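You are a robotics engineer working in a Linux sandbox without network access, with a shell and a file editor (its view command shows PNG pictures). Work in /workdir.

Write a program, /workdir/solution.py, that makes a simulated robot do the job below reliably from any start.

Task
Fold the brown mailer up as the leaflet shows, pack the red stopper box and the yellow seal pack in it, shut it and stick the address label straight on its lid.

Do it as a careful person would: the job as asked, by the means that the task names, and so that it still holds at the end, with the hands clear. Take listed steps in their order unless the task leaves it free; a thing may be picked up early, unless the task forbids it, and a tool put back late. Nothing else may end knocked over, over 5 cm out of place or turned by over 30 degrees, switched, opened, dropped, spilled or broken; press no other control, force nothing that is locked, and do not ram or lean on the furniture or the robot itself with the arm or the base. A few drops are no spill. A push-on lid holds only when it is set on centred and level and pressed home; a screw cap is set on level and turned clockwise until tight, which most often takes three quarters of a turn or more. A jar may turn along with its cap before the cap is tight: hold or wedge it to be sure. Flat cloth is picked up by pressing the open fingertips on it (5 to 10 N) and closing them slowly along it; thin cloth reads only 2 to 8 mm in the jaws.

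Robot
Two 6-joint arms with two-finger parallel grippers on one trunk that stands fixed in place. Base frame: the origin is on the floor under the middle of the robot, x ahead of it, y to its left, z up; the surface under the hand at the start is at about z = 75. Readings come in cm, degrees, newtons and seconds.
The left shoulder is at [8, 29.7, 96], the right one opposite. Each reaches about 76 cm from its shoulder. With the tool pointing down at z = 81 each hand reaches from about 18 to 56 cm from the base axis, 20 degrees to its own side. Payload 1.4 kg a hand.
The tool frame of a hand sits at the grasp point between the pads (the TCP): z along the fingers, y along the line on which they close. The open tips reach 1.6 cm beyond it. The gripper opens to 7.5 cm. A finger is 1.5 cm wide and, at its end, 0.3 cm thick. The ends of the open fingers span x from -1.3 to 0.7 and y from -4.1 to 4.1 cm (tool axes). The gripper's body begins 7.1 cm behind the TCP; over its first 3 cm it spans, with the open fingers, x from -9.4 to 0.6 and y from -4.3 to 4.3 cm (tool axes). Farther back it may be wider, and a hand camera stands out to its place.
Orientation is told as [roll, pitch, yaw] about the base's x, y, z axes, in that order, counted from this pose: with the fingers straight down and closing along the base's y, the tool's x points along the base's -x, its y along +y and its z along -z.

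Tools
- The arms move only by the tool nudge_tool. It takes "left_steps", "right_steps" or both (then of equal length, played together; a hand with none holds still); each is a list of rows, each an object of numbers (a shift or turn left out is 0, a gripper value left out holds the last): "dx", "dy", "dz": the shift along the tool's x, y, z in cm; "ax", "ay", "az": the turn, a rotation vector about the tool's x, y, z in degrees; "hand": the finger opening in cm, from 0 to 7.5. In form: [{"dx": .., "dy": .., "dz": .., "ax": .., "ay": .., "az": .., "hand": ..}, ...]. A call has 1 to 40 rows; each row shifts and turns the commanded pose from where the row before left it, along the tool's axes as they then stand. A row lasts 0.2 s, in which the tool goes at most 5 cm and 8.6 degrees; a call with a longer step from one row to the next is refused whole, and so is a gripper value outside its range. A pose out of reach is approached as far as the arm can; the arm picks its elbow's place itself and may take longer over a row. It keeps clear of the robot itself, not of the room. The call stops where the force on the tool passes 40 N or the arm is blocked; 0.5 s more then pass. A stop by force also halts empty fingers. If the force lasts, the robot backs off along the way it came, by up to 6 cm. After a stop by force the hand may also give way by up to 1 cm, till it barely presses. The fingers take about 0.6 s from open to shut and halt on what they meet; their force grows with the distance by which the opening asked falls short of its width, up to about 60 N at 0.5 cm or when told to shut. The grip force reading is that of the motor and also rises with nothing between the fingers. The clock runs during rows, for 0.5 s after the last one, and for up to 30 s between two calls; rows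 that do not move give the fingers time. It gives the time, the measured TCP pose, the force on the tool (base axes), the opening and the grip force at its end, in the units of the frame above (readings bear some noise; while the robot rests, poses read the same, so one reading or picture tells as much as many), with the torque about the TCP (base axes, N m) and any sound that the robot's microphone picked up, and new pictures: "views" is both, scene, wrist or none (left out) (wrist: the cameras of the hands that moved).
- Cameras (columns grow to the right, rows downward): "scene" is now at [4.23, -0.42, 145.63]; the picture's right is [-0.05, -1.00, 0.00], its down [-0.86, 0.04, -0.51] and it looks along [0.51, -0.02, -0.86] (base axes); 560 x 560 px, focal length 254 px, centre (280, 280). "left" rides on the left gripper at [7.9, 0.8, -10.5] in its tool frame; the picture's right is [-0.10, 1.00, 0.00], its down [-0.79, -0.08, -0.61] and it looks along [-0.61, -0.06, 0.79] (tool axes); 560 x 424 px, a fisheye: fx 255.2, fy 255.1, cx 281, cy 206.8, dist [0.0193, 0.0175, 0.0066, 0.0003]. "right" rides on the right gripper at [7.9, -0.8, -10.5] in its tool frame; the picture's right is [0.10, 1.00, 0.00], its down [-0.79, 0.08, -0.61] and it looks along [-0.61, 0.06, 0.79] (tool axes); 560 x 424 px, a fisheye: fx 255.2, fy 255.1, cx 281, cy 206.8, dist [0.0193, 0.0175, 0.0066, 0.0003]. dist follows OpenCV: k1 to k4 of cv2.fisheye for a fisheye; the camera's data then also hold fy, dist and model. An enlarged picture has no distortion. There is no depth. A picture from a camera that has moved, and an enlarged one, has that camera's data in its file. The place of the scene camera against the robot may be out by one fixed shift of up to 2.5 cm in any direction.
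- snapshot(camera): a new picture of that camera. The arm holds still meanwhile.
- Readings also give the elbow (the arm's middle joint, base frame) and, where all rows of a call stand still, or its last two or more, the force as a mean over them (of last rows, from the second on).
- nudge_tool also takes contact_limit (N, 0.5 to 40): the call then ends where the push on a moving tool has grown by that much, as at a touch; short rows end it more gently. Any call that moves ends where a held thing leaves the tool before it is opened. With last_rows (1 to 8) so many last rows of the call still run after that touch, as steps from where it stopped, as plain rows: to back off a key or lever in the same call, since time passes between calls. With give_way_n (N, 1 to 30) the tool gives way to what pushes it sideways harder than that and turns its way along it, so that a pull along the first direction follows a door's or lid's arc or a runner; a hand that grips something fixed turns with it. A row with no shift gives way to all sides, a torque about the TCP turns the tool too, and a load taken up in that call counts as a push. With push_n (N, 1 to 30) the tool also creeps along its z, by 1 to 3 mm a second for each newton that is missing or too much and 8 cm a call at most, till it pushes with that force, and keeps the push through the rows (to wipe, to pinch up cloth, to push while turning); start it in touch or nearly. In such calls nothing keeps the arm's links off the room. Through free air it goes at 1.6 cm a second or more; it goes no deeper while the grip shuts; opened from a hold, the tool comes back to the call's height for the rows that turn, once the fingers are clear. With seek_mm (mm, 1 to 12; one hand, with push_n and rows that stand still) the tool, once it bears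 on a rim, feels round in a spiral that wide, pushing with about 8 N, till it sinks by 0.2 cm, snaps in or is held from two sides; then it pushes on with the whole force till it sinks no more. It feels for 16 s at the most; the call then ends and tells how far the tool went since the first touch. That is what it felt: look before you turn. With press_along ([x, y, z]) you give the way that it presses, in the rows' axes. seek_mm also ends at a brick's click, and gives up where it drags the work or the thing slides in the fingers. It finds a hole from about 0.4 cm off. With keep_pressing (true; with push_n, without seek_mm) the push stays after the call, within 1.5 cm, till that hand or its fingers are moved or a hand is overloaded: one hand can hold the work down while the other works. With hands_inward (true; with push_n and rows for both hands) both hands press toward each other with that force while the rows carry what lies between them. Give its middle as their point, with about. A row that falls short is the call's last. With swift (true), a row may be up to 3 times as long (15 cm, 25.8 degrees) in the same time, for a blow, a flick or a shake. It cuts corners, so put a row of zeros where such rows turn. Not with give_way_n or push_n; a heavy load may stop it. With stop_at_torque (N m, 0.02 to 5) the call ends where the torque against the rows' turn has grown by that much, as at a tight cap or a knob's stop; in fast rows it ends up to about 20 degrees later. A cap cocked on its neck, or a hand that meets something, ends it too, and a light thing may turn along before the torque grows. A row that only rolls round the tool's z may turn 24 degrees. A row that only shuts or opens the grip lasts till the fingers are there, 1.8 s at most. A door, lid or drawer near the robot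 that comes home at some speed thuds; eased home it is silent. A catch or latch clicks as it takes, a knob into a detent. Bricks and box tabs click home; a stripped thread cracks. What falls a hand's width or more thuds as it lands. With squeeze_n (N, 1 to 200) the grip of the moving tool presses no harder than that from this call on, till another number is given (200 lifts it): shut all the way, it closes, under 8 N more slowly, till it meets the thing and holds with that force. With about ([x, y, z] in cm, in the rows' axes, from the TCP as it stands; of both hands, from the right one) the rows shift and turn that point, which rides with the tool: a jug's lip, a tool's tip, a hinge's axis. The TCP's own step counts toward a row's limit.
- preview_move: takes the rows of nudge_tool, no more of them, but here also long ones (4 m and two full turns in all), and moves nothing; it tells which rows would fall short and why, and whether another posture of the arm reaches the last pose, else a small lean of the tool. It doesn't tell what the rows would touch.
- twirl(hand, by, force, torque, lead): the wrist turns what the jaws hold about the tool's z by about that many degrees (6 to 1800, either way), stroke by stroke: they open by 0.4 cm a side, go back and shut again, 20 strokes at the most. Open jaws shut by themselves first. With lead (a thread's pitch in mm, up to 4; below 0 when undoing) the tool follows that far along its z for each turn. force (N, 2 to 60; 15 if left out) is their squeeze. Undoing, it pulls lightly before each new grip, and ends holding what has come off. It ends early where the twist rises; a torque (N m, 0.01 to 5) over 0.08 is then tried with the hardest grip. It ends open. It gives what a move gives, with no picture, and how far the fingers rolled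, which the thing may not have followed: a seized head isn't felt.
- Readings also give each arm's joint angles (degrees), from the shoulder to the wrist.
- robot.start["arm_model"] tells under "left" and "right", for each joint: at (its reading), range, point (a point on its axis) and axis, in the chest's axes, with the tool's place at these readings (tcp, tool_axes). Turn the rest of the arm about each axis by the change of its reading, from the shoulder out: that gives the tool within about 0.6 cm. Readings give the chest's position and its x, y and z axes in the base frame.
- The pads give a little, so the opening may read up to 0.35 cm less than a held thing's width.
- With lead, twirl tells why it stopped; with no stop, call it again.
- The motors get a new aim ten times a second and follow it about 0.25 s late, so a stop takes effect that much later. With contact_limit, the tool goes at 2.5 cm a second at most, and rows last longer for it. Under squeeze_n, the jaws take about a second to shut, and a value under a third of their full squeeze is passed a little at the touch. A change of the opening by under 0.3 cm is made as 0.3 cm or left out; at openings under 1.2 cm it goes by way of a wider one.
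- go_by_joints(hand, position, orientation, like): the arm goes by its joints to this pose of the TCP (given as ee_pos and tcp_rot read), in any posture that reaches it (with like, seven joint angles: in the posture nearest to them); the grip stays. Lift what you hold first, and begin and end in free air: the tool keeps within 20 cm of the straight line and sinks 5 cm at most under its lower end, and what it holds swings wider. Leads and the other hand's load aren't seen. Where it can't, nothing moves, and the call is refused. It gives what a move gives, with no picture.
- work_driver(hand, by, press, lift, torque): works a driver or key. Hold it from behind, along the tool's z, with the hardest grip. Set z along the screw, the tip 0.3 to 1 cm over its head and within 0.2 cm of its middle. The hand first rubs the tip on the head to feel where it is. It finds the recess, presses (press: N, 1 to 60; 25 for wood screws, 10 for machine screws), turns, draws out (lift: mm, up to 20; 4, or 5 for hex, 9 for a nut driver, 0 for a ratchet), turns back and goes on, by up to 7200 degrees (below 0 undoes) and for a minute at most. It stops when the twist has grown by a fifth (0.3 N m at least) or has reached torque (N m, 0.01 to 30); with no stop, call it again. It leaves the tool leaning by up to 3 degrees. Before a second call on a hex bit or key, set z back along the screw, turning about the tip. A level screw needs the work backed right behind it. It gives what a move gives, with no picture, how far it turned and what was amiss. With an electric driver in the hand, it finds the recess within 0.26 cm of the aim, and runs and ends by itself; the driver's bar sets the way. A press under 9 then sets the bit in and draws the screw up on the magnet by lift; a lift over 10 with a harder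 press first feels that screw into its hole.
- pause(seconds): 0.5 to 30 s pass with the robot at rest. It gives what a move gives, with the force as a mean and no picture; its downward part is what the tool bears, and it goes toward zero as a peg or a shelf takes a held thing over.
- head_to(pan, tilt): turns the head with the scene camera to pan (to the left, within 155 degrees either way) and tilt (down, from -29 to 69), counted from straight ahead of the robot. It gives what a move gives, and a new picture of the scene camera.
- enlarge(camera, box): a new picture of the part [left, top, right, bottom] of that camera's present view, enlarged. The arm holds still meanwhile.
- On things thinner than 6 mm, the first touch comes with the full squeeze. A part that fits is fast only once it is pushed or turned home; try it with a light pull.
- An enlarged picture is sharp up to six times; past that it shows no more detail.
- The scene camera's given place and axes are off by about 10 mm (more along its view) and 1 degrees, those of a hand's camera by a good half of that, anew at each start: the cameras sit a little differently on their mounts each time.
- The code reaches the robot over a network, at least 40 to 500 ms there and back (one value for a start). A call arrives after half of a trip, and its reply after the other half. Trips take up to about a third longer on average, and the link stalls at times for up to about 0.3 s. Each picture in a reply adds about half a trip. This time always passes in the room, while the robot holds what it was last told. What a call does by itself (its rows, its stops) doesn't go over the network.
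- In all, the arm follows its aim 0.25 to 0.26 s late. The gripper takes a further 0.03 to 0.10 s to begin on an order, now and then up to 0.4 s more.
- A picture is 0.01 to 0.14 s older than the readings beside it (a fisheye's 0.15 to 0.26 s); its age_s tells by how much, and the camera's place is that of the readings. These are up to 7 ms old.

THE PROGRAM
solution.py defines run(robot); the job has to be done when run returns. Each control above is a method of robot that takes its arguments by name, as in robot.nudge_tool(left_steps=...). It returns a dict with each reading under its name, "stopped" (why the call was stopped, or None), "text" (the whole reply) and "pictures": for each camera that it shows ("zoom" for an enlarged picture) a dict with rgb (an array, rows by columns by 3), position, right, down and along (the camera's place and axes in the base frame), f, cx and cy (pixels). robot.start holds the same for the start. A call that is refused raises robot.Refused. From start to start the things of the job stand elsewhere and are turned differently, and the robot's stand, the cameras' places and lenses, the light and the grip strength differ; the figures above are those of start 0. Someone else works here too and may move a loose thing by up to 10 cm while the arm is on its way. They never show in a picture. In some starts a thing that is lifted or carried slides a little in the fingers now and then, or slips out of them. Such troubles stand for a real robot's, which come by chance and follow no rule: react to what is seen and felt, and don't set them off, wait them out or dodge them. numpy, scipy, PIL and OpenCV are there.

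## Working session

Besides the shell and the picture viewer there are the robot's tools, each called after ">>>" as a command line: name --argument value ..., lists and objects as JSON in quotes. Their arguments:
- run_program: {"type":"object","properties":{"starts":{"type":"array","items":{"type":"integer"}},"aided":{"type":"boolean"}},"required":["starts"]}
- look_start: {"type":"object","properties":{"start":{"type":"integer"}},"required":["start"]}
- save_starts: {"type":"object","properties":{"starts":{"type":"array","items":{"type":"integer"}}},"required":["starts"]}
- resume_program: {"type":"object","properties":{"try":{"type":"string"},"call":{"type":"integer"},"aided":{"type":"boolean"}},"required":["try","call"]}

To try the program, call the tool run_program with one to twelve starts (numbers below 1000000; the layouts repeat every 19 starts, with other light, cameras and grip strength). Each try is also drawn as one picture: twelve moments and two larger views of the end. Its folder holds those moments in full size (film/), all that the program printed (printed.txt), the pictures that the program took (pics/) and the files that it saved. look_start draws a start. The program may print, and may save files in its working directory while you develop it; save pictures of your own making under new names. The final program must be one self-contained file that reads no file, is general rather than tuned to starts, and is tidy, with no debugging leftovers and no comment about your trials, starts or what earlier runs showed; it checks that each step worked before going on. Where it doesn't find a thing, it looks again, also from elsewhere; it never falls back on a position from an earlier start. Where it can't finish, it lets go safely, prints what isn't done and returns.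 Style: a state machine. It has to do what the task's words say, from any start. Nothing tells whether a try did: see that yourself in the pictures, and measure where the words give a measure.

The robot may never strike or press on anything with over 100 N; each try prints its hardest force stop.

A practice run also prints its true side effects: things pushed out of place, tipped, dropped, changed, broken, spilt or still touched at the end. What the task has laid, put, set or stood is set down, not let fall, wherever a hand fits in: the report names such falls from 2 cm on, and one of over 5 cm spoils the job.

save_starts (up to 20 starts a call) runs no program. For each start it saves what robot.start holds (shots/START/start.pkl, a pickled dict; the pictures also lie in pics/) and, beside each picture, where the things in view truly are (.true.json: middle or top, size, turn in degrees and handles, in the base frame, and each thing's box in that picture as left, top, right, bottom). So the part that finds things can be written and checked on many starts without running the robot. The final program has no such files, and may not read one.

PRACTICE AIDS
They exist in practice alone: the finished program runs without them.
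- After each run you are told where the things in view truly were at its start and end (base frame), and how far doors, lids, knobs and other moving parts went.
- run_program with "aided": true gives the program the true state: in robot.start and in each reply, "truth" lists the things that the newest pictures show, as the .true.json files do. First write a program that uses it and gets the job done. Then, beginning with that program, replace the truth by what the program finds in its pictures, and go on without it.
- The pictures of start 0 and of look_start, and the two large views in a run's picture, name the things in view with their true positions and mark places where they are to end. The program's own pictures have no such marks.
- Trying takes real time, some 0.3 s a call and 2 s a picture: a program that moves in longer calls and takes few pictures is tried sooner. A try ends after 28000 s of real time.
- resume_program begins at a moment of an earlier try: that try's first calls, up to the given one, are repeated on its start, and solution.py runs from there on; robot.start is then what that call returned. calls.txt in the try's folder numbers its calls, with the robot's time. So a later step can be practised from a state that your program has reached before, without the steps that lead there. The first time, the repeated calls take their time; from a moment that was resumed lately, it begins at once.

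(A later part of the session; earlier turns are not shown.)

>>> run_program --starts '[1330,1332,1334,1335,1337,1338,1339,1340,1343,1344,1347,1348]' --aided true

```text
start 1330: the program crashed; ended at 407 s after 170 calls; force stops 0; side effects: sp mailer right back ear is still touched; picture: runs/050_start1330/film.png
truly, at the start (base frame, cm): brown mailer middle [40.1, 8.4, 75.1], turned -108.0 degrees; red stopper box middle [49.1, 37.3, 76.4], turned -15.0 degrees; brown mailer inside top [40.5, 8.3, 75.3], turned -108.0 degrees; yellow seal pack middle [61.5, 29.9, 75.9], turned -156.0 degrees; address label middle [45.8, -37.6, 82.5], turned -66.0 degrees; brown mailer right front ear middle [27.2, -0.3, 75.1], turned to -0.0 degrees (shut 90.0, open 0.0); brown mailer right wall top middle [34.8, -8.0, 75.1], turned to 0.0 degrees (shut 90.0, open 0.0); brown mailer right inner wall middle [33.6, -11.7, 75.1], turned to 0.0 degrees (shut 90.0, open 0.0); brown mailer right outer wall middle [36.0, -4.3, 75.1], turned to 0.0 degrees (shut 90.0, open 0.0); brown mailer left front ear middle [34.9, 23.0, 75.1], turned to -0.0 degrees (shut 90.0, open 0.0); brown mailer front wall middle [31.0, 11.4, 75.1], turned to 0.0 degrees (shut 90.0, open 0.0); brown mailer right back ear middle [45.4, -6.2, 75.1], turned to 0.0 degrees (shut 90.0, open 0.0); brown mailer left outer wall middle [44.3, 21.1, 75.1], turned to 0.0 degrees (shut 90.0, open 0.0); brown mailer left wall top middle [45.5, 24.8, 75.1], turned to 0.0 degrees (shut 90.0, open 0.0); brown mailer left inner wall middle [46.7, 28.5, 75.1], turned to 0.0 degrees (shut 90.0, open 0.0); brown mailer back wall middle [49.4, 5.4, 75.1], turned to -0.0 degrees (shut 90.0, open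 0.0)
truly, at the end (base frame, cm): brown mailer middle [36.7, -0.5, 77.4], turned -87.0 degrees; red stopper box middle [49.1, 37.3, 76.4], turned -15.0 degrees; brown mailer inside top [37.1, -0.5, 77.6], turned -87.0 degrees; yellow seal pack middle [61.5, 29.9, 75.9], turned -156.0 degrees; address label middle [45.8, -37.6, 82.5], turned -66.0 degrees; brown mailer right back ear middle [40.8, -10.4, 78.7], turned to 88.6 degrees (shut 90.0, open 0.0); brown mailer right outer wall middle [37.3, -13.6, 75.1], turned to 13.6 degrees (shut 90.0, open 0.0); brown mailer right front ear middle [33.7, -10.9, 78.5], turned to 85.4 degrees (shut 90.0, open 0.0); brown mailer left inner wall middle [35.7, 20.0, 82.4], turned to 0.1 degrees (shut 90.0, open 0.0); brown mailer right wall top middle [37.5, -17.5, 75.2], turned to 0.0 degrees (shut 90.0, open 0.0); brown mailer right lid wing middle [44.2, -14.2, 87.5], turned to 0.4 degrees (shut 90.0, open 0.0); brown mailer back wall middle [43.1, -1.0, 80.9], turned to 86.7 degrees (shut 90.0, open 0.0); brown mailer right inner wall middle [37.7, -21.3, 75.2], turned to 0.0 degrees (shut 90.0, open 0.0); brown mailer left wall top middle [35.9, 16.3, 81.5], turned to 0.2 degrees (shut 90.0, open 0.0); brown mailer front wall middle [30.5, -1.6, 80.9], turned to 88.9 degrees (shut 90.0, open 0.0); brown mailer lid middle [43.7, -3.2, 90.2], turned to 0.3 degrees (shut 90.0, open 0.0)
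truly, parts that move: brown mailer right front ear turns from 90 (shut) to 0 (open) degrees: -0 at the start, -76 to 159.6 on the way, 85.4 at the end; brown mailer right wall top turns from 90 (shut) to 0 (open) degrees: 0 at the start, 0 to 0.1 on the way, 0 at the end; brown mailer right inner wall turns from 90 (shut) to 0 (open) degrees: 0 at the start, 0 to 0 on the way, 0 at the end; brown mailer right outer wall turns from 90 (shut) to 0 (open) degrees: 0 at the start, -0.3 to 13.6 on the way, 13.6 at the end; brown mailer left front ear turns from 90 (shut) to 0 (open) degrees: -0 at the start, -76 to 158.6 on the way, 84.1 at the end; brown mailer front wall turns from 90 (shut) to 0 (open) degrees: 0 at the start, 0 to 160.7 on the way, 88.9 at the end; brown mailer right back ear turns from 90 (shut) to 0 (open) degrees: 0 at the start, 0 to 172 on the way, 88.6 at the end; brown mailer left outer wall turns from 90 (shut) to 0 (open) degrees: 0 at the start, -1.2 to 3.5 on the way, 0.4 at the end
Traceback (most recent call last):
  File "solution.py", line 2927, in run
    try: job.run()
         ~~~~~~~^^
  File "solution.py", line 2355, in run
    state = state()
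  File "solution.py", line 2545, in roll_left_side
    self.roll_side("left", 15)
    ~~~~~~~~~~~~~~^^^^^^^^^^^^
  File "solution.py", line 2598, in roll_side
    self.start_side(hand, tilt)
    ~~~~~~~~~~~~~~~^^^^^^^^^^^^
  File "solution.py", line 2959, in _s
    _start(s, hand, tilt)
    ~~~~~~^^^^^^^^^^^^^^^
  File "solution.py", line 2628, in start_side
    self.work(hand, [under] + side_prise(side)[0] * kinked)
                              ~~~~~~~~~~~~~~~~~~~~^~~~~~~~
TypeError: can't multiply sequence by non-int of type 'numpy.bool'

start 1332: the program crashed; ended at 511 s after 198 calls; force stops 0; side effects: sp mailer right back ear is still touched; picture: runs/050_start1332/film.png
truly, at the start (base frame, cm): brown mailer middle [41.4, 2.8, 75.1], turned -109.0 degrees; red stopper box middle [23.8, 29.3, 76.4], turned -47.0 degrees; brown mailer inside top [41.8, 2.7, 75.3], turned -109.0 degrees; yellow seal pack middle [39.1, 32.8, 75.9], turned -15.0 degrees; address label middle [33.7, -35.4, 82.5], turned -60.0 degrees; brown mailer right front ear middle [28.5, -5.7, 75.1], turned to -0.0 degrees (shut 90.0, open 0.0); brown mailer right outer wall middle [37.2, -9.9, 75.1], turned to 0.0 degrees (shut 90.0, open 0.0); brown mailer right wall top middle [35.9, -13.6, 75.1], turned to 0.0 degrees (shut 90.0, open 0.0); brown mailer right inner wall middle [34.7, -17.2, 75.1], turned to 0.0 degrees (shut 90.0, open 0.0); brown mailer front wall middle [32.3, 5.9, 75.1], turned to 0.0 degrees (shut 90.0, open 0.0); brown mailer right back ear middle [46.6, -11.9, 75.1], turned to 0.0 degrees (shut 90.0, open 0.0); brown mailer left front ear middle [36.3, 17.5, 75.1], turned to -0.0 degrees (shut 90.0, open 0.0); brown mailer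 back wall middle [50.6, -0.3, 75.1], turned to -0.0 degrees (shut 90.0, open 0.0); label feeder middle [37.2, -33.4, 78.7], turned -60.0 degrees; brown mailer left outer wall middle [45.7, 15.5, 75.1], turned to 0.0 degrees (shut 90.0, open 0.0); brown mailer left wall top middle [47.0, 19.2, 75.1], turned to 0.0 degrees (shut 90.0, open 0.0)
truly, at the end (base frame, cm): brown mailer middle [39.6, 0.9, 77.4], turned -86.0 degrees; red stopper box middle [23.8, 29.3, 76.4], turned -47.0 degrees; brown mailer inside top [40.0, 0.9, 77.5], turned -86.0 degrees; yellow seal pack middle [37.1, 36.2, 75.9], turned 12.0 degrees; address label middle [33.7, -35.4, 82.5], turned -60.0 degrees; brown mailer right back ear middle [43.8, -9.0, 78.7], turned to 88.9 degrees (shut 90.0, open 0.0); brown mailer right outer wall middle [40.4, -12.3, 75.1], turned to 13.0 degrees (shut 90.0, open 0.0); brown mailer right front ear middle [36.8, -9.6, 78.5], turned to 85.1 degrees (shut 90.0, open 0.0); brown mailer left inner wall middle [38.4, 21.4, 82.1], turned to 0.1 degrees (shut 90.0, open 0.0); brown mailer right wall top middle [40.7, -16.1, 75.1], turned to 0.0 degrees (shut 90.0, open 0.0); brown mailer right lid wing middle [47.2, -12.7, 87.6], turned to 0.2 degrees (shut 90.0, open 0.0); brown mailer back wall middle [46.0, 0.5, 80.8], turned to 87.3 degrees (shut 90.0, open 0.0); brown mailer right inner wall middle [40.9, -19.9, 75.2], turned to 0.0 degrees (shut 90.0, open 0.0); brown mailer left wall top middle [38.6, 17.7, 81.3], turned to 0.2 degrees (shut 90.0, open 0.0); brown mailer front wall middle [33.5, -0.3, 80.8], turned to 89.5 degrees (shut 90.0, open 0.0); brown mailer lid middle [46.6, -1.7, 90.1], turned to 0.1 degrees (shut 90.0, open 0.0)
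truly, parts that move: brown mailer right front ear turns from 90 (shut) to 0 (open) degrees: -0 at the start, -77 to 159.4 on the way, 85.1 at the end; brown mailer right outer wall turns from 90 (shut) to 0 (open) degrees: 0 at the start, -0.3 to 13 on the way, 13 at the end; brown mailer right wall top turns from 90 (shut) to 0 (open) degrees: 0 at the start, 0 to 0 on the way, 0 at the end; brown mailer right inner wall turns from 90 (shut) to 0 (open) degrees: 0 at the start, 0 to 0 on the way, 0 at the end; brown mailer front wall turns from 90 (shut) to 0 (open) degrees: 0 at the start, 0 to 161 on the way, 89.5 at the end; brown mailer right back ear turns from 90 (shut) to 0 (open) degrees: 0 at the start, 0 to 172 on the way, 88.9 at the end; brown mailer left front ear turns from 90 (shut) to 0 (open) degrees: -0 at the start, -77 to 159 on the way, 82.6 at the end; brown mailer back wall turns from 90 (shut) to 0 (open) degrees: -0 at the start, -0.9 to 89 on the way, 87.3 at the end
Traceback (most recent call last):
  File "solution.py", line 2927, in run
    try: job.run()
         ~~~~~~~^^
  File "solution.py", line 2355, in run
    state = state()
  File "solution.py", line 2545, in roll_left_side
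    self.roll_side("left", 15)
    ~~~~~~~~~~~~~~^^^^^^^^^^^^
  File "solution.py", line 2598, in roll_side
    self.start_side(hand, tilt)
    ~~~~~~~~~~~~~~~^^^^^^^^^^^^
  File "solution.py", line 2959, in _s
    _start(s, hand, tilt)
    ~~~~~~^^^^^^^^^^^^^^^
  File "solution.py", line 2628, in start_side
    self.work(hand, [under] + side_prise(side)[0] * kinked)
                              ~~~~~~~~~~~~~~~~~~~~^~~~~~~~
TypeError: can't multiply sequence by non-int of type 'numpy.bool'

start 1334: the program crashed; ended at 477 s after 186 calls; force stops 0; side effects: sp mailer right back ear is still touched; picture: runs/050_start1334/film.png
truly, at the start (base frame, cm): brown mailer middle [43.2, 5.2, 75.1], turned -97.0 degrees; red stopper box middle [40.1, 37.0, 76.4], turned -24.0 degrees; brown mailer inside top [43.6, 5.2, 75.3], turned -97.0 degrees; yellow seal pack middle [55.2, 39.0, 75.9], turned 68.0 degrees; address label middle [57.6, -19.5, 82.5], turned -125.0 degrees; brown mailer right front ear middle [32.3, -5.8, 75.1], turned to -0.0 degrees (shut 90.0, open 0.0); brown mailer front wall middle [33.6, 6.3, 75.1], turned to 0.0 degrees (shut 90.0, open 0.0); brown mailer right outer wall middle [41.7, -8.1, 75.1], turned to 0.0 degrees (shut 90.0, open 0.0); brown mailer right wall top middle [41.2, -11.9, 75.1], turned to 0.0 degrees (shut 90.0, open 0.0); brown mailer right inner wall middle [40.8, -15.7, 75.1], turned to 0.0 degrees (shut 90.0, open 0.0); brown mailer left front ear middle [35.2, 18.5, 75.1], turned to -0.0 degrees (shut 90.0, open 0.0); brown mailer right back ear middle [51.3, -8.1, 75.1], turned to 0.0 degrees (shut 90.0, open 0.0); brown mailer back wall middle [52.9, 4.1, 75.1], turned to -0.0 degrees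 (shut 90.0, open 0.0); brown mailer left outer wall middle [44.8, 18.5, 75.1], turned to 0.0 degrees (shut 90.0, open 0.0); brown mailer left wall top middle [45.3, 22.4, 75.1], turned to 0.0 degrees (shut 90.0, open 0.0); brown mailer left back ear middle [54.2, 16.3, 75.1], turned to 0.0 degrees (shut 90.0, open 0.0)
truly, at the end (base frame, cm): brown mailer middle [36.2, 1.3, 77.4], turned -80.0 degrees; red stopper box middle [40.1, 37.0, 76.4], turned -24.0 degrees; brown mailer inside top [36.6, 1.4, 77.5], turned -80.0 degrees; yellow seal pack middle [55.2, 39.0, 75.9], turned 68.0 degrees; address label middle [57.6, -19.5, 82.5], turned -125.0 degrees; brown mailer right back ear middle [41.5, -7.8, 78.7], turned to 92.8 degrees (shut 90.0, open 0.0); brown mailer right outer wall middle [38.5, -11.6, 75.1], turned to 13.1 degrees (shut 90.0, open 0.0); brown mailer right front ear middle [34.7, -9.4, 78.5], turned to 84.0 degrees (shut 90.0, open 0.0); brown mailer left inner wall middle [32.6, 21.6, 82.2], turned to 0.0 degrees (shut 90.0, open 0.0); brown mailer right wall top middle [39.2, -15.4, 75.2], turned to 0.0 degrees (shut 90.0, open 0.0); brown mailer right lid wing middle [45.5, -11.2, 87.6], turned to 0.1 degrees (shut 90.0, open 0.0); brown mailer back wall middle [42.6, 1.7, 80.8], turned to 86.4 degrees (shut 90.0, open 0.0); brown mailer left wall top middle [33.3, 17.9, 81.3], turned to 0.1 degrees (shut 90.0, open 0.0); brown mailer right inner wall middle [39.9, -19.2, 75.2], turned to 0.0 degrees (shut 90.0, open 0.0); brown mailer front wall middle [30.3, -0.5, 80.8], turned to 89.8 degrees (shut 90.0, open 0.0); brown mailer lid middle [43.6, -0.3, 90.1], turned to 0.1 degrees (shut 90.0, open 0.0)
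truly, parts that move: brown mailer right front ear turns from 90 (shut) to 0 (open) degrees: -0 at the start, -77.2 to 158.4 on the way, 84 at the end; brown mailer front wall turns from 90 (shut) to 0 (open) degrees: 0 at the start, 0 to 161.1 on the way, 89.8 at the end; brown mailer right outer wall turns from 90 (shut) to 0 (open) degrees: 0 at the start, -0.3 to 13.1 on the way, 13.1 at the end; brown mailer right wall top turns from 90 (shut) to 0 (open) degrees: 0 at the start, 0 to 0.1 on the way, 0 at the end; brown mailer right inner wall turns from 90 (shut) to 0 (open) degrees: 0 at the start, 0 to 0 on the way, 0 at the end; brown mailer left front ear turns from 90 (shut) to 0 (open) degrees: -0 at the start, -77.2 to 158.6 on the way, 84.8 at the end; brown mailer right back ear turns from 90 (shut) to 0 (open) degrees: 0 at the start, 0 to 172 on the way, 92.8 at the end; brown mailer back wall turns from 90 (shut) to 0 (open) degrees: -0 at the start, -0.9 to 90.4 on the way, 86.4 at the end
Traceback (most recent call last):
  File "solution.py", line 2927, in run
    try: job.run()
         ~~~~~~~^^
  File "solution.py", line 2355, in run
    state = state()
  File "solution.py", line 2545, in roll_left_side
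    self.roll_side("left", 15)
    ~~~~~~~~~~~~~~^^^^^^^^^^^^
  File "solution.py", line 2598, in roll_side
    self.start_side(hand, tilt)
    ~~~~~~~~~~~~~~~^^^^^^^^^^^^
  File "solution.py", line 2959, in _s
    _start(s, hand, tilt)
    ~~~~~~^^^^^^^^^^^^^^^
  File "solution.py", line 2628, in start_side
    self.work(hand, [under] + side_prise(side)[0] * kinked)
                              ~~~~~~~~~~~~~~~~~~~~^~~~~~~~
TypeError: can't multiply sequence by non-int of type 'numpy.bool'

start 1335: the program crashed; ended at 472 s after 196 calls; force stops 0; side effects: sp mailer right back ear is still touched; picture: runs/050_start1335/film.png
truly, at the start (base frame, cm): brown mailer middle [26.0, -8.1, 75.1], turned -108.0 degrees; red stopper box middle [47.2, 12.9, 76.4], turned -14.0 degrees; brown mailer inside top [26.3, -8.2, 75.3], turned -108.0 degrees; yellow seal pack middle [35.5, 28.3, 75.9], turned -163.0 degrees; address label middle [40.5, -40.8, 82.5], turned -73.0 degrees; brown mailer left outer wall middle [30.2, 4.6, 75.1], turned to 0.0 degrees (shut 90.0, open 0.0); brown mailer left wall top middle [31.4, 8.3, 75.1], turned to 0.0 degrees (shut 90.0, open 0.0); brown mailer right back ear middle [31.2, -22.8, 75.1], turned to 0.0 degrees (shut 90.0, open 0.0); brown mailer left front ear middle [20.8, 6.5, 75.1], turned to -0.0 degrees (shut 90.0, open 0.0); brown mailer right lid wing middle [40.7, -25.0, 75.1], turned to 0.0 degrees (shut 90.0, open 0.0); brown mailer left inner wall middle [32.6, 11.9, 75.1], turned to 0.0 degrees (shut 90.0, open 0.0); label feeder middle [44.4, -39.6, 78.7], turned -73.0 degrees; brown mailer left back ear middle [38.9, 0.5, 75.1], turned to 0.0 degrees (shut 90.0, open 0.0); brown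 mailer back wall middle [35.2, -11.2, 75.1], turned to -0.0 degrees (shut 90.0, open 0.0); brown mailer lid middle [44.2, -14.2, 75.1], turned to -0.0 degrees (shut 90.0, open 0.0); brown mailer front wall middle [16.8, -5.1, 75.1], turned to 0.0 degrees (shut 90.0, open 0.0)
truly, at the end (base frame, cm): brown mailer middle [38.6, -0.5, 77.5], turned -87.0 degrees; red stopper box middle [64.2, 33.2, 76.4], turned 4.0 degrees; brown mailer inside top [39.0, -0.5, 77.6], turned -87.0 degrees; yellow seal pack middle [51.0, 32.9, 75.9], turned 144.0 degrees; address label middle [40.5, -40.8, 82.5], turned -73.0 degrees; brown mailer right back ear middle [42.7, -10.4, 78.7], turned to 89.9 degrees (shut 90.0, open 0.0); brown mailer right front ear middle [35.6, -11.0, 78.5], turned to 82.4 degrees (shut 90.0, open 0.0); brown mailer right outer wall middle [39.2, -13.6, 75.1], turned to 13.6 degrees (shut 90.0, open 0.0); brown mailer left inner wall middle [37.7, 20.0, 82.4], turned to 0.1 degrees (shut 90.0, open 0.0); brown mailer right wall top middle [39.4, -17.5, 75.2], turned to 0.0 degrees (shut 90.0, open 0.0); brown mailer right lid wing middle [46.2, -14.3, 87.5], turned to 0.2 degrees (shut 90.0, open 0.0); brown mailer back wall middle [45.0, -1.0, 80.9], turned to 86.5 degrees (shut 90.0, open 0.0); brown mailer left wall top middle [37.9, 16.3, 81.5], turned to 0.2 degrees (shut 90.0, open 0.0); brown mailer right inner wall middle [39.6, -21.3, 75.2], turned to 0.0 degrees (shut 90.0, open 0.0); brown mailer front wall middle [32.5, -1.6, 80.9], turned to 89.2 degrees (shut 90.0, open 0.0); brown mailer lid middle [45.7, -3.2, 90.2], turned to 0.2 degrees (shut 90.0, open 0.0)
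truly, parts that move: brown mailer left outer wall turns from 90 (shut) to 0 (open) degrees: 0 at the start, -0.9 to 2.5 on the way, 0 at the end; brown mailer left wall top turns from 90 (shut) to 0 (open) degrees: 0 at the start, 0 to 0.3 on the way, 0.2 at the end; brown mailer right back ear turns from 90 (shut) to 0 (open) degrees: 0 at the start, 0 to 170.3 on the way, 89.9 at the end; brown mailer left front ear turns from 90 (shut) to 0 (open) degrees: -0 at the start, -76.3 to 159.1 on the way, 85.1 at the end; brown mailer right lid wing turns from 90 (shut) to 0 (open) degrees: 0 at the start, 0 to 0.2 on the way, 0.2 at the end; brown mailer left inner wall turns from 90 (shut) to 0 (open) degrees: 0 at the start, 0 to 0.2 on the way, 0.1 at the end; brown mailer left back ear turns from 90 (shut) to 0 (open) degrees: 0 at the start, 0 to 172 on the way, 89.9 at the end; brown mailer back wall turns from 90 (shut) to 0 (open) degrees: -0 at the start, -0.9 to 89.5 on the way, 86.5 at the end
Traceback (most recent call last):
  File "solution.py", line 2927, in run
    try: job.run()
         ~~~~~~~^^
  File "solution.py", line 2355, in run
    state = state()
  File "solution.py", line 2545, in roll_left_side
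    self.roll_side("left", 15)
    ~~~~~~~~~~~~~~^^^^^^^^^^^^
  File "solution.py", line 2598, in roll_side
    self.start_side(hand, tilt)
    ~~~~~~~~~~~~~~~^^^^^^^^^^^^
  File "solution.py", line 2959, in _s
    _start(s, hand, tilt)
    ~~~~~~^^^^^^^^^^^^^^^
  File "solution.py", line 2628, in start_side
    self.work(hand, [under] + side_prise(side)[0] * kinked)
                              ~~~~~~~~~~~~~~~~~~~~^~~~~~~~
TypeError: can't multiply sequence by non-int of type 'numpy.bool'

start 1337: the program crashed; ended at 457 s after 199 calls; force stops 0; side effects: sp mailer right back ear is still touched; picture: runs/050_start1337/film.png
truly, at the start (base frame, cm): brown mailer middle [35.5, -0.3, 75.1], turned -110.0 degrees; red stopper box middle [31.4, 26.4, 76.4], turned -50.0 degrees; brown mailer inside top [35.8, -0.4, 75.3], turned -110.0 degrees; yellow seal pack middle [64.3, 23.7, 75.9], turned 73.0 degrees; address label middle [50.8, -41.9, 82.5], turned -82.0 degrees; brown mailer right outer wall middle [30.9, -12.9, 75.1], turned to 0.0 degrees (shut 90.0, open 0.0); brown mailer right wall top middle [29.6, -16.6, 75.1], turned to 0.0 degrees (shut 90.0, open 0.0); brown mailer right inner wall middle [28.3, -20.2, 75.1], turned to 0.0 degrees (shut 90.0, open 0.0); brown mailer right front ear middle [22.3, -8.6, 75.1], turned to -0.0 degrees (shut 90.0, open 0.0); brown mailer right back ear middle [40.3, -15.1, 75.1], turned to 0.0 degrees (shut 90.0, open 0.0); brown mailer left front ear middle [30.6, 14.5, 75.1], turned to -0.0 degrees (shut 90.0, open 0.0); brown mailer front wall middle [26.4, 3.0, 75.1], turned to 0.0 degrees (shut 90.0, open 0.0); brown mailer back wall middle [44.6, -3.6, 75.1], turned to -0.0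 degrees (shut 90.0, open 0.0); brown mailer left outer wall middle [40.0, 12.3, 75.1], turned to 0.0 degrees (shut 90.0, open 0.0); brown mailer left wall top middle [41.3, 15.9, 75.1], turned to 0.0 degrees (shut 90.0, open 0.0); brown mailer right lid wing middle [49.7, -17.6, 75.1], turned to 0.0 degrees (shut 90.0, open 0.0)
truly, at the end (base frame, cm): brown mailer middle [36.4, -0.2, 77.4], turned -88.0 degrees; red stopper box middle [31.2, 33.5, 76.4], turned 48.0 degrees; brown mailer inside top [36.8, -0.2, 77.6], turned -88.0 degrees; yellow seal pack middle [55.9, 34.2, 75.9], turned 34.0 degrees; address label middle [50.8, -41.9, 82.5], turned -82.0 degrees; brown mailer right back ear middle [40.4, -10.1, 78.7], turned to 89.8 degrees (shut 90.0, open 0.0); brown mailer right outer wall middle [37.0, -13.3, 75.1], turned to 13.5 degrees (shut 90.0, open 0.0); brown mailer right front ear middle [33.4, -10.7, 78.5], turned to 83.3 degrees (shut 90.0, open 0.0); brown mailer left inner wall middle [35.5, 20.3, 82.4], turned to 0.4 degrees (shut 90.0, open 0.0); brown mailer right wall top middle [37.2, -17.2, 75.2], turned to 0.0 degrees (shut 90.0, open 0.0); brown mailer right lid wing middle [43.8, -14.0, 87.5], turned to 0.6 degrees (shut 90.0, open 0.0); brown mailer back wall middle [42.8, -0.8, 80.9], turned to 87.0 degrees (shut 90.0, open 0.0); brown mailer left wall top middle [35.7, 16.6, 81.4], turned to 0.4 degrees (shut 90.0, open 0.0); brown mailer right inner wall middle [37.3, -21.0, 75.2], turned to -0.0 degrees (shut 90.0, open 0.0); brown mailer front wall middle [30.3, -1.3, 80.9], turned to 89.5 degrees (shut 90.0, open 0.0); brown mailer lid middle [43.4, -3.0, 90.1], turned to 0.2 degrees (shut 90.0, open 0.0)
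truly, parts that move: brown mailer right outer wall turns from 90 (shut) to 0 (open) degrees: 0 at the start, -0.6 to 13.5 on the way, 13.5 at the end; brown mailer right wall top turns from 90 (shut) to 0 (open) degrees: 0 at the start, 0 to 0 on the way, 0 at the end; brown mailer right inner wall turns from 90 (shut) to 0 (open) degrees: 0 at the start, 0 to 0 on the way, -0 at the end; brown mailer right front ear turns from 90 (shut) to 0 (open) degrees: -0 at the start, -77.4 to 159.1 on the way, 83.3 at the end; brown mailer right back ear turns from 90 (shut) to 0 (open) degrees: 0 at the start, 0 to 172 on the way, 89.8 at the end; brown mailer left front ear turns from 90 (shut) to 0 (open) degrees: -0 at the start, -77.4 to 159.2 on the way, 83.4 at the end; brown mailer front wall turns from 90 (shut) to 0 (open) degrees: 0 at the start, 0 to 161.1 on the way, 89.5 at the end; brown mailer back wall turns from 90 (shut) to 0 (open) degrees: -0 at the start, -1 to 90 on the way, 87 at the end
Traceback (most recent call last):
  File "solution.py", line 2927, in run
    try: job.run()
         ~~~~~~~^^
  File "solution.py", line 2355, in run
    state = state()
  File "solution.py", line 2545, in roll_left_side
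    self.roll_side("left", 15)
    ~~~~~~~~~~~~~~^^^^^^^^^^^^
  File "solution.py", line 2598, in roll_side
    self.start_side(hand, tilt)
    ~~~~~~~~~~~~~~~^^^^^^^^^^^^
  File "solution.py", line 2959, in _s
    _start(s, hand, tilt)
    ~~~~~~^^^^^^^^^^^^^^^
  File "solution.py", line 2628, in start_side
    self.work(hand, [under] + side_prise(side)[0] * kinked)
                              ~~~~~~~~~~~~~~~~~~~~^~~~~~~~
TypeError: can't multiply sequence by non-int of type 'numpy.bool'

start 1338: the program crashed; ended at 428 s after 200 calls; force stops 0; side effects: sp mailer right back ear is still touched; picture: runs/050_start1338/film.png
truly, at the start (base frame, cm): brown mailer middle [43.3, -5.8, 75.1], turned -43.0 degrees; red stopper box middle [46.4, 30.1, 76.4], turned -48.0 degrees; brown mailer inside top [43.6, -5.5, 75.3], turned -43.0 degrees; yellow seal pack middle [63.4, 29.9, 75.9], turned -147.0 degrees; address label middle [45.5, -36.3, 82.5], turned -79.0 degrees; label feeder middle [49.5, -35.5, 78.7], turned -79.0 degrees; red scrap tray middle [51.5, -62.0, 76.7], turned -90.0 degrees; brown mailer right front ear middle [45.8, -21.1, 75.1], turned to -0.0 degrees (shut 90.0, open 0.0); brown mailer front wall middle [36.8, -12.9, 75.1], turned to 0.0 degrees (shut 90.0, open 0.0); brown mailer left lid wing middle [48.1, 16.1, 75.1], turned to 0.0 degrees (shut 90.0, open 0.0); brown mailer left inner wall middle [27.8, 8.5, 75.1], turned to 0.0 degrees (shut 90.0, open 0.0)
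truly, at the end (base frame, cm): brown mailer middle [39.7, 0.1, 77.4], turned -88.0 degrees; red stopper box middle [47.8, 34.7, 76.4], turned -34.0 degrees; brown mailer inside top [40.1, 0.1, 77.5], turned -88.0 degrees; yellow seal pack middle [63.4, 29.9, 75.9], turned -147.0 degrees; address label middle [45.5, -36.3, 82.5], turned -79.0 degrees; brown mailer right back ear middle [43.4, -9.8, 78.6], turned to 90.5 degrees (shut 90.0, open 0.0); brown mailer right front ear middle [36.5, -10.3, 78.5], turned to 84.0 degrees (shut 90.0, open 0.0); brown mailer right outer wall middle [40.1, -13.1, 75.1], turned to 13.1 degrees (shut 90.0, open 0.0); brown mailer left inner wall middle [39.1, 20.6, 82.2], turned to 0.2 degrees (shut 90.0, open 0.0); brown mailer right wall top middle [40.2, -17.0, 75.2], turned to 0.0 degrees (shut 90.0, open 0.0); brown mailer right lid wing middle [46.4, -13.8, 87.6], turned to 0.1 degrees (shut 90.0, open 0.0); brown mailer back wall middle [45.9, -0.5, 80.8], turned to 89.0 degrees (shut 90.0, open 0.0); brown mailer right inner wall middle [40.3, -20.8, 75.2], turned to -0.0 degrees (shut 90.0, open 0.0); brown mailer left wall top middle [39.2, 16.9, 81.3], turned to 0.3 degrees (shut 90.0, open 0.0); brown mailer front wall middle [33.5, -0.9, 80.8], turned to 89.2 degrees (shut 90.0, open 0.0); brown mailer lid middle [46.1, -2.7, 90.1], turned to 0.2 degrees (shut 90.0, open 0.0)
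truly, parts that move: brown mailer right front ear turns from 90 (shut) to 0 (open) degrees: -0 at the start, -75.4 to 159.2 on the way, 84 at the end; brown mailer front wall turns from 90 (shut) to 0 (open) degrees: 0 at the start, 0 to 160.5 on the way, 89.2 at the end; brown mailer left lid wing turns from 90 (shut) to 0 (open) degrees: 0 at the start, 0 to 1.3 on the way, 1.1 at the end; brown mailer left inner wall turns from 90 (shut) to 0 (open) degrees: 0 at the start, 0 to 0.3 on the way, 0.2 at the end; brown mailer left wall top turns from 90 (shut) to 0 (open) degrees: 0 at the start, 0 to 0.4 on the way, 0.3 at the end; brown mailer left back ear turns from 90 (shut) to 0 (open) degrees: 0 at the start, 0 to 172 on the way, 88.8 at the end; brown mailer left front ear turns from 90 (shut) to 0 (open) degrees: -0 at the start, -75.4 to 159.4 on the way, 84.2 at the end; brown mailer left outer wall turns from 90 (shut) to 0 (open) degrees: 0 at the start, -0.8 to 3.7 on the way, 0.1 at the end
Traceback (most recent call last):
  File "solution.py", line 2927, in run
    try: job.run()
         ~~~~~~~^^
  File "solution.py", line 2355, in run
    state = state()
  File "solution.py", line 2545, in roll_left_side
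    self.roll_side("left", 15)
    ~~~~~~~~~~~~~~^^^^^^^^^^^^
  File "solution.py", line 2598, in roll_side
    self.start_side(hand, tilt)
    ~~~~~~~~~~~~~~~^^^^^^^^^^^^
  File "solution.py", line 2959, in _s
    _start(s, hand, tilt)
    ~~~~~~^^^^^^^^^^^^^^^
  File "solution.py", line 2628, in start_side
    self.work(hand, [under] + side_prise(side)[0] * kinked)
                              ~~~~~~~~~~~~~~~~~~~~^~~~~~~~
TypeError: can't multiply sequence by non-int of type 'numpy.bool'

start 1339: the program crashed; ended at 399 s after 191 calls; force stops 0; side effects: sp mailer right back ear is still touched; picture: runs/050_start1339/film.png
truly, at the start (base frame, cm): brown mailer middle [35.9, -0.1, 75.1], turned -85.0 degrees; red stopper box middle [49.5, 30.2, 76.4], turned 166.0 degrees; brown mailer inside top [36.3, 0.0, 75.3], turned -85.0 degrees; yellow seal pack middle [71.4, 25.8, 75.9], turned 138.0 degrees; address label middle [40.9, -39.5, 82.5], turned -91.0 degrees; brown mailer left outer wall middle [34.6, 13.3, 75.1], turned to 0.0 degrees (shut 90.0, open 0.0); brown mailer right front ear middle [27.5, -13.2, 75.1], turned to -0.0 degrees (shut 90.0, open 0.0); brown mailer left wall top middle [34.3, 17.1, 75.1], turned to 0.0 degrees (shut 90.0, open 0.0); brown mailer left front ear middle [25.2, 11.3, 75.1], turned to -0.0 degrees (shut 90.0, open 0.0); brown mailer right outer wall middle [37.1, -13.4, 75.1], turned to 0.0 degrees (shut 90.0, open 0.0); brown mailer left inner wall middle [33.9, 21.0, 75.1], turned to 0.0 degrees (shut 90.0, open 0.0); brown mailer right wall top middle [37.5, -17.3, 75.1], turned to 0.0 degrees (shut 90.0, open 0.0); brown mailer front wall middle [26.2, -1.0, 75.1], turned to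 0.0 degrees (shut 90.0, open 0.0); brown mailer left back ear middle [44.3, 13.0, 75.1], turned to 0.0 degrees (shut 90.0, open 0.0); brown mailer right inner wall middle [37.8, -21.1, 75.1], turned to 0.0 degrees (shut 90.0, open 0.0); brown mailer right back ear middle [46.5, -11.4, 75.1], turned to 0.0 degrees (shut 90.0, open 0.0)
truly, at the end (base frame, cm): brown mailer middle [39.3, 0.7, 77.3], turned -85.0 degrees; red stopper box middle [51.7, 33.3, 76.4], turned -176.0 degrees; brown mailer inside top [39.7, 0.7, 77.4], turned -85.0 degrees; yellow seal pack middle [71.4, 25.8, 75.9], turned 138.0 degrees; brown mailer right back ear middle [43.7, -8.9, 78.7], turned to 92.5 degrees (shut 90.0, open 0.0); brown mailer right front ear middle [36.7, -9.9, 78.5], turned to 83.3 degrees (shut 90.0, open 0.0); brown mailer right outer wall middle [40.4, -12.4, 75.1], turned to 12.7 degrees (shut 90.0, open 0.0); brown mailer left inner wall middle [37.6, 21.3, 81.9], turned to -0.0 degrees (shut 90.0, open 0.0); brown mailer right wall top middle [40.8, -16.3, 75.2], turned to 0.0 degrees (shut 90.0, open 0.0); brown mailer right lid wing middle [47.3, -12.6, 87.6], turned to 0.3 degrees (shut 90.0, open 0.0); brown mailer back wall middle [45.7, 0.5, 80.8], turned to 87.1 degrees (shut 90.0, open 0.0); brown mailer left wall top middle [37.9, 17.5, 81.1], turned to 0.1 degrees (shut 90.0, open 0.0); brown mailer right inner wall middle [41.1, -20.1, 75.2], turned to 0.0 degrees (shut 90.0, open 0.0); brown mailer front wall middle [33.2, -0.5, 80.7], turned to 88.9 degrees (shut 90.0, open 0.0); brown mailer lid middle [46.3, -1.6, 90.1], turned to 0.3 degrees (shut 90.0, open 0.0); brown mailer left outer wall middle [38.3, 13.8, 80.2], turned to -0.0 degrees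 (shut 90.0, open 0.0)
truly, parts that move: brown mailer left outer wall turns from 90 (shut) to 0 (open) degrees: 0 at the start, -0.8 to 2.4 on the way, -0 at the end; brown mailer right front ear turns from 90 (shut) to 0 (open) degrees: -0 at the start, -76.8 to 157.6 on the way, 83.3 at the end; brown mailer left wall top turns from 90 (shut) to 0 (open) degrees: 0 at the start, 0 to 0.1 on the way, 0.1 at the end; brown mailer left front ear turns from 90 (shut) to 0 (open) degrees: -0 at the start, -76.8 to 158 on the way, 84.9 at the end; brown mailer right outer wall turns from 90 (shut) to 0 (open) degrees: 0 at the start, -0.2 to 12.7 on the way, 12.7 at the end; brown mailer left inner wall turns from 90 (shut) to 0 (open) degrees: 0 at the start, 0 to 0 on the way, -0 at the end; brown mailer right wall top turns from 90 (shut) to 0 (open) degrees: 0 at the start, 0 to 0 on the way, 0 at the end; brown mailer front wall turns from 90 (shut) to 0 (open) degrees: 0 at the start, 0 to 160.9 on the way, 88.9 at the end
Traceback (most recent call last):
  File "solution.py", line 2927, in run
    try: job.run()
         ~~~~~~~^^
  File "solution.py", line 2355, in run
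    state = state()
  File "solution.py", line 2545, in roll_left_side
    self.roll_side("left", 15)
    ~~~~~~~~~~~~~~^^^^^^^^^^^^
  File "solution.py", line 2598, in roll_side
    self.start_side(hand, tilt)
    ~~~~~~~~~~~~~~~^^^^^^^^^^^^
  File "solution.py", line 2959, in _s
    _start(s, hand, tilt)
    ~~~~~~^^^^^^^^^^^^^^^
  File "solution.py", line 2628, in start_side
    self.work(hand, [under] + side_prise(side)[0] * kinked)
                              ~~~~~~~~~~~~~~~~~~~~^~~~~~~~
TypeError: can't multiply sequence by non-int of type 'numpy.bool'

start 1340: the program crashed; ended at 484 s after 212 calls; force stops 0; side effects: sp mailer right back ear is still touched; picture: runs/050_start1340/film.png
truly, at the start (base frame, cm): brown mailer middle [37.4, -9.9, 75.1], turned -82.0 degrees; red stopper box middle [47.5, 13.5, 76.4], turned 151.0 degrees; brown mailer inside top [37.8, -9.9, 75.3], turned -82.0 degrees; yellow seal pack middle [43.4, 25.2, 75.9], turned 5.0 degrees; address label middle [46.9, -43.0, 82.5], turned -115.0 degrees; brown mailer right front ear middle [29.7, -23.4, 75.1], turned to -0.0 degrees (shut 90.0, open 0.0); brown mailer right outer wall middle [39.3, -23.2, 75.1], turned to 0.0 degrees (shut 90.0, open 0.0); brown mailer right wall top middle [39.9, -27.0, 75.1], turned to 0.0 degrees (shut 90.0, open 0.0); brown mailer right inner wall middle [40.4, -30.8, 75.1], turned to 0.0 degrees (shut 90.0, open 0.0); brown mailer front wall middle [27.9, -11.3, 75.1], turned to 0.0 degrees (shut 90.0, open 0.0); brown mailer right back ear middle [48.6, -20.7, 75.1], turned to 0.0 degrees (shut 90.0, open 0.0); brown mailer left front ear middle [26.2, 0.9, 75.1], turned to -0.0 degrees (shut 90.0, open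 0.0); brown mailer left wall top middle [35.0, 7.2, 75.1], turned to 0.0 degrees (shut 90.0, open 0.0); brown mailer left inner wall middle [34.5, 11.0, 75.1], turned to 0.0 degrees (shut 90.0, open 0.0); brown mailer left outer wall middle [35.6, 3.3, 75.1], turned to 0.0 degrees (shut 90.0, open 0.0); brown mailer back wall middle [47.1, -8.6, 75.1], turned to -0.0 degrees (shut 90.0, open 0.0)
truly, at the end (base frame, cm): brown mailer middle [37.7, 0.2, 77.4], turned -88.0 degrees; red stopper box middle [63.9, 30.6, 76.4], turned 159.0 degrees; brown mailer inside top [38.1, 0.2, 77.6], turned -88.0 degrees; yellow seal pack middle [49.3, 30.4, 75.9], turned -1.0 degrees; address label middle [46.9, -43.0, 82.5], turned -115.0 degrees; brown mailer right back ear middle [41.7, -9.6, 78.7], turned to 90.7 degrees (shut 90.0, open 0.0); brown mailer right outer wall middle [38.3, -12.9, 75.1], turned to 13.4 degrees (shut 90.0, open 0.0); brown mailer right front ear middle [34.7, -10.2, 78.5], turned to 83.4 degrees (shut 90.0, open 0.0); brown mailer left inner wall middle [36.9, 20.8, 82.3], turned to 0.1 degrees (shut 90.0, open 0.0); brown mailer right wall top middle [38.4, -16.8, 75.2], turned to 0.0 degrees (shut 90.0, open 0.0); brown mailer right lid wing middle [45.1, -13.6, 87.5], turned to 0.2 degrees (shut 90.0, open 0.0); brown mailer back wall middle [44.1, -0.3, 80.9], turned to 87.3 degrees (shut 90.0, open 0.0); brown mailer right inner wall middle [38.6, -20.6, 75.2], turned to 0.0 degrees (shut 90.0, open 0.0); brown mailer left wall top middle [37.1, 17.0, 81.4], turned to 0.2 degrees (shut 90.0, open 0.0); brown mailer front wall middle [31.6, -0.8, 80.8], turned to 89.8 degrees (shut 90.0, open 0.0); brown mailer lid middle [44.6, -2.5,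 90.1], turned to 0.1 degrees (shut 90.0, open 0.0)
truly, parts that move: brown mailer right front ear turns from 90 (shut) to 0 (open) degrees: -0 at the start, -77.7 to 156.4 on the way, 83.4 at the end; brown mailer right outer wall turns from 90 (shut) to 0 (open) degrees: 0 at the start, -0.3 to 13.4 on the way, 13.4 at the end; brown mailer right wall top turns from 90 (shut) to 0 (open) degrees: 0 at the start, 0 to 0 on the way, 0 at the end; brown mailer right inner wall turns from 90 (shut) to 0 (open) degrees: 0 at the start, 0 to 0 on the way, 0 at the end; brown mailer front wall turns from 90 (shut) to 0 (open) degrees: 0 at the start, 0 to 161.2 on the way, 89.8 at the end; brown mailer right back ear turns from 90 (shut) to 0 (open) degrees: 0 at the start, 0 to 172 on the way, 90.7 at the end; brown mailer left front ear turns from 90 (shut) to 0 (open) degrees: -0 at the start, -77.7 to 158.8 on the way, 84.7 at the end; brown mailer left wall top turns from 90 (shut) to 0 (open) degrees: 0 at the start, 0 to 0.3 on the way, 0.2 at the end
Traceback (most recent call last):
  File "solution.py", line 2927, in run
    try: job.run()
         ~~~~~~~^^
  File "solution.py", line 2355, in run
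    state = state()
  File "solution.py", line 2545, in roll_left_side
    self.roll_side("left", 15)
    ~~~~~~~~~~~~~~^^^^^^^^^^^^
  File "solution.py", line 2598, in roll_side
    self.start_side(hand, tilt)
    ~~~~~~~~~~~~~~~^^^^^^^^^^^^
  File "solution.py", line 2959, in _s
    _start(s, hand, tilt)
    ~~~~~~^^^^^^^^^^^^^^^
  File "solution.py", line 2628, in start_side
    self.work(hand, [under] + side_prise(side)[0] * kinked)
                              ~~~~~~~~~~~~~~~~~~~~^~~~~~~~
TypeError: can't multiply sequence by non-int of type 'numpy.bool'

start 1343: the program crashed; ended at 434 s after 199 calls; force stops 0; side effects: sp mailer right back ear is still touched; picture: runs/050_start1343/film.png
truly, at the start (base frame, cm): brown mailer middle [26.3, -0.2, 75.1], turned -84.0 degrees; red stopper box middle [43.3, 37.6, 76.4], turned 179.0 degrees; brown mailer inside top [26.7, -0.2, 75.3], turned -84.0 degrees; yellow seal pack middle [24.1, 38.3, 75.9], turned 120.0 degrees; address label middle [48.8, -22.5, 82.5], turned -100.0 degrees; brown mailer right outer wall middle [27.7, -13.5, 75.1], turned to 0.0 degrees (shut 90.0, open 0.0); brown mailer back wall middle [36.0, 0.8, 75.1], turned to -0.0 degrees (shut 90.0, open 0.0); brown mailer front wall middle [16.7, -1.2, 75.1], turned to 0.0 degrees (shut 90.0, open 0.0); brown mailer right back ear middle [37.1, -11.4, 75.1], turned to 0.0 degrees (shut 90.0, open 0.0); brown mailer right front ear middle [18.0, -13.4, 75.1], turned to -0.0 degrees (shut 90.0, open 0.0); brown mailer right wall top middle [28.1, -17.4, 75.1], turned to 0.0 degrees (shut 90.0, open 0.0); brown mailer left inner wall middle [24.2, 20.8, 75.1], turned to 0.0 degrees (shut 90.0, open 0.0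); brown mailer left back ear middle [34.6, 13.0, 75.1], turned to 0.0 degrees (shut 90.0, open 0.0); brown mailer left wall top middle [24.6, 17.0, 75.1], turned to 0.0 degrees (shut 90.0, open 0.0); brown mailer left lid wing middle [44.3, 13.1, 75.1], turned to 0.0 degrees (shut 90.0, open 0.0); brown mailer left outer wall middle [25.0, 13.1, 75.1], turned to 0.0 degrees (shut 90.0, open 0.0)
truly, at the end (base frame, cm): brown mailer middle [36.9, 2.8, 77.4], turned -87.0 degrees; red stopper box middle [43.5, 40.8, 76.4], turned 177.0 degrees; brown mailer inside top [37.3, 2.8, 77.6], turned -87.0 degrees; yellow seal pack middle [24.1, 38.3, 75.9], turned 120.0 degrees; address label middle [48.8, -22.5, 82.5], turned -100.0 degrees; brown mailer right back ear middle [41.0, -7.2, 78.7], turned to 86.5 degrees (shut 90.0, open 0.0); brown mailer right outer wall middle [37.6, -10.3, 75.1], turned to 13.4 degrees (shut 90.0, open 0.0); brown mailer right front ear middle [34.0, -7.6, 78.5], turned to 84.3 degrees (shut 90.0, open 0.0); brown mailer left inner wall middle [35.8, 23.3, 82.3], turned to 0.0 degrees (shut 90.0, open 0.0); brown mailer right wall top middle [37.8, -14.2, 75.2], turned to 0.3 degrees (shut 90.0, open 0.0); brown mailer right lid wing middle [44.4, -10.9, 87.5], turned to 1.2 degrees (shut 90.0, open 0.0); brown mailer back wall middle [43.2, 2.3, 80.9], turned to 86.9 degrees (shut 90.0, open 0.0); brown mailer right inner wall middle [38.0, -18.0, 75.2], turned to 0.2 degrees (shut 90.0, open 0.0); brown mailer left wall top middle [36.0, 19.6, 81.4], turned to 0.0 degrees (shut 90.0, open 0.0); brown mailer front wall middle [30.7, 1.7, 80.8], turned to 89.4 degrees (shut 90.0, open 0.0); brown mailer lid middle [43.9, 0.2, 90.1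], turned to 0.3 degrees (shut 90.0, open 0.0)
truly, parts that move: brown mailer right outer wall turns from 90 (shut) to 0 (open) degrees: 0 at the start, -0.7 to 13.4 on the way, 13.4 at the end; brown mailer back wall turns from 90 (shut) to 0 (open) degrees: -0 at the start, -1.3 to 88.7 on the way, 86.9 at the end; brown mailer front wall turns from 90 (shut) to 0 (open) degrees: 0 at the start, 0 to 160.5 on the way, 89.4 at the end; brown mailer right back ear turns from 90 (shut) to 0 (open) degrees: 0 at the start, 0 to 172 on the way, 86.5 at the end; brown mailer right front ear turns from 90 (shut) to 0 (open) degrees: -0 at the start, -75.5 to 159.1 on the way, 84.3 at the end; brown mailer right wall top turns from 90 (shut) to 0 (open) degrees: 0 at the start, 0 to 0.4 on the way, 0.3 at the end; brown mailer left inner wall turns from 90 (shut) to 0 (open) degrees: 0 at the start, 0 to 0 on the way, 0 at the end; brown mailer left back ear turns from 90 (shut) to 0 (open) degrees: 0 at the start, 0 to 171.7 on the way, 86.1 at the end
Traceback (most recent call last):
  File "solution.py", line 2927, in run
    try: job.run()
         ~~~~~~~^^
  File "solution.py", line 2355, in run
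    state = state()
  File "solution.py", line 2545, in roll_left_side
    self.roll_side("left", 15)
    ~~~~~~~~~~~~~~^^^^^^^^^^^^
  File "solution.py", line 2598, in roll_side
    self.start_side(hand, tilt)
    ~~~~~~~~~~~~~~~^^^^^^^^^^^^
  File "solution.py", line 2959, in _s
    _start(s, hand, tilt)
    ~~~~~~^^^^^^^^^^^^^^^
  File "solution.py", line 2628, in start_side
    self.work(hand, [under] + side_prise(side)[0] * kinked)
                              ~~~~~~~~~~~~~~~~~~~~^~~~~~~~
TypeError: can't multiply sequence by non-int of type 'numpy.bool'

start 1344: the program crashed; ended at 406 s after 198 calls; force stops 0; side effects: sp mailer right back ear is still touched; picture: runs/050_start1344/film.png
truly, at the start (base frame, cm): brown mailer middle [29.6, -0.4, 75.1], turned -97.0 degrees; red stopper box middle [35.9, 31.1, 76.4], turned 163.0 degrees; brown mailer inside top [29.9, -0.5, 75.3], turned -97.0 degrees; yellow seal pack middle [49.7, 22.2, 75.9], turned 112.0 degrees; address label middle [53.0, -27.5, 82.5], turned -96.0 degrees; brown mailer right outer wall middle [27.9, -13.7, 75.1], turned to 0.0 degrees (shut 90.0, open 0.0); brown mailer right back ear middle [37.5, -13.8, 75.1], turned to 0.0 degrees (shut 90.0, open 0.0); brown mailer back wall middle [39.2, -1.7, 75.1], turned to -0.0 degrees (shut 90.0, open 0.0); brown mailer right wall top middle [27.4, -17.6, 75.1], turned to 0.0 degrees (shut 90.0, open 0.0); brown mailer right inner wall middle [26.9, -21.4, 75.1], turned to 0.0 degrees (shut 90.0, open 0.0); brown mailer right front ear middle [18.5, -11.4, 75.1], turned to -0.0 degrees (shut 90.0, open 0.0); brown mailer front wall middle [20.0, 0.8, 75.1], turned to 0.0 degrees (shut 90.0, open 0.0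); brown mailer right lid wing middle [47.3, -14.1, 75.1], turned to 0.0 degrees (shut 90.0, open 0.0); brown mailer lid middle [48.6, -2.9, 75.1], turned to -0.0 degrees (shut 90.0, open 0.0); brown mailer left back ear middle [40.6, 10.5, 75.1], turned to 0.0 degrees (shut 90.0, open 0.0); brown mailer left outer wall middle [31.2, 12.8, 75.1], turned to 0.0 degrees (shut 90.0, open 0.0)
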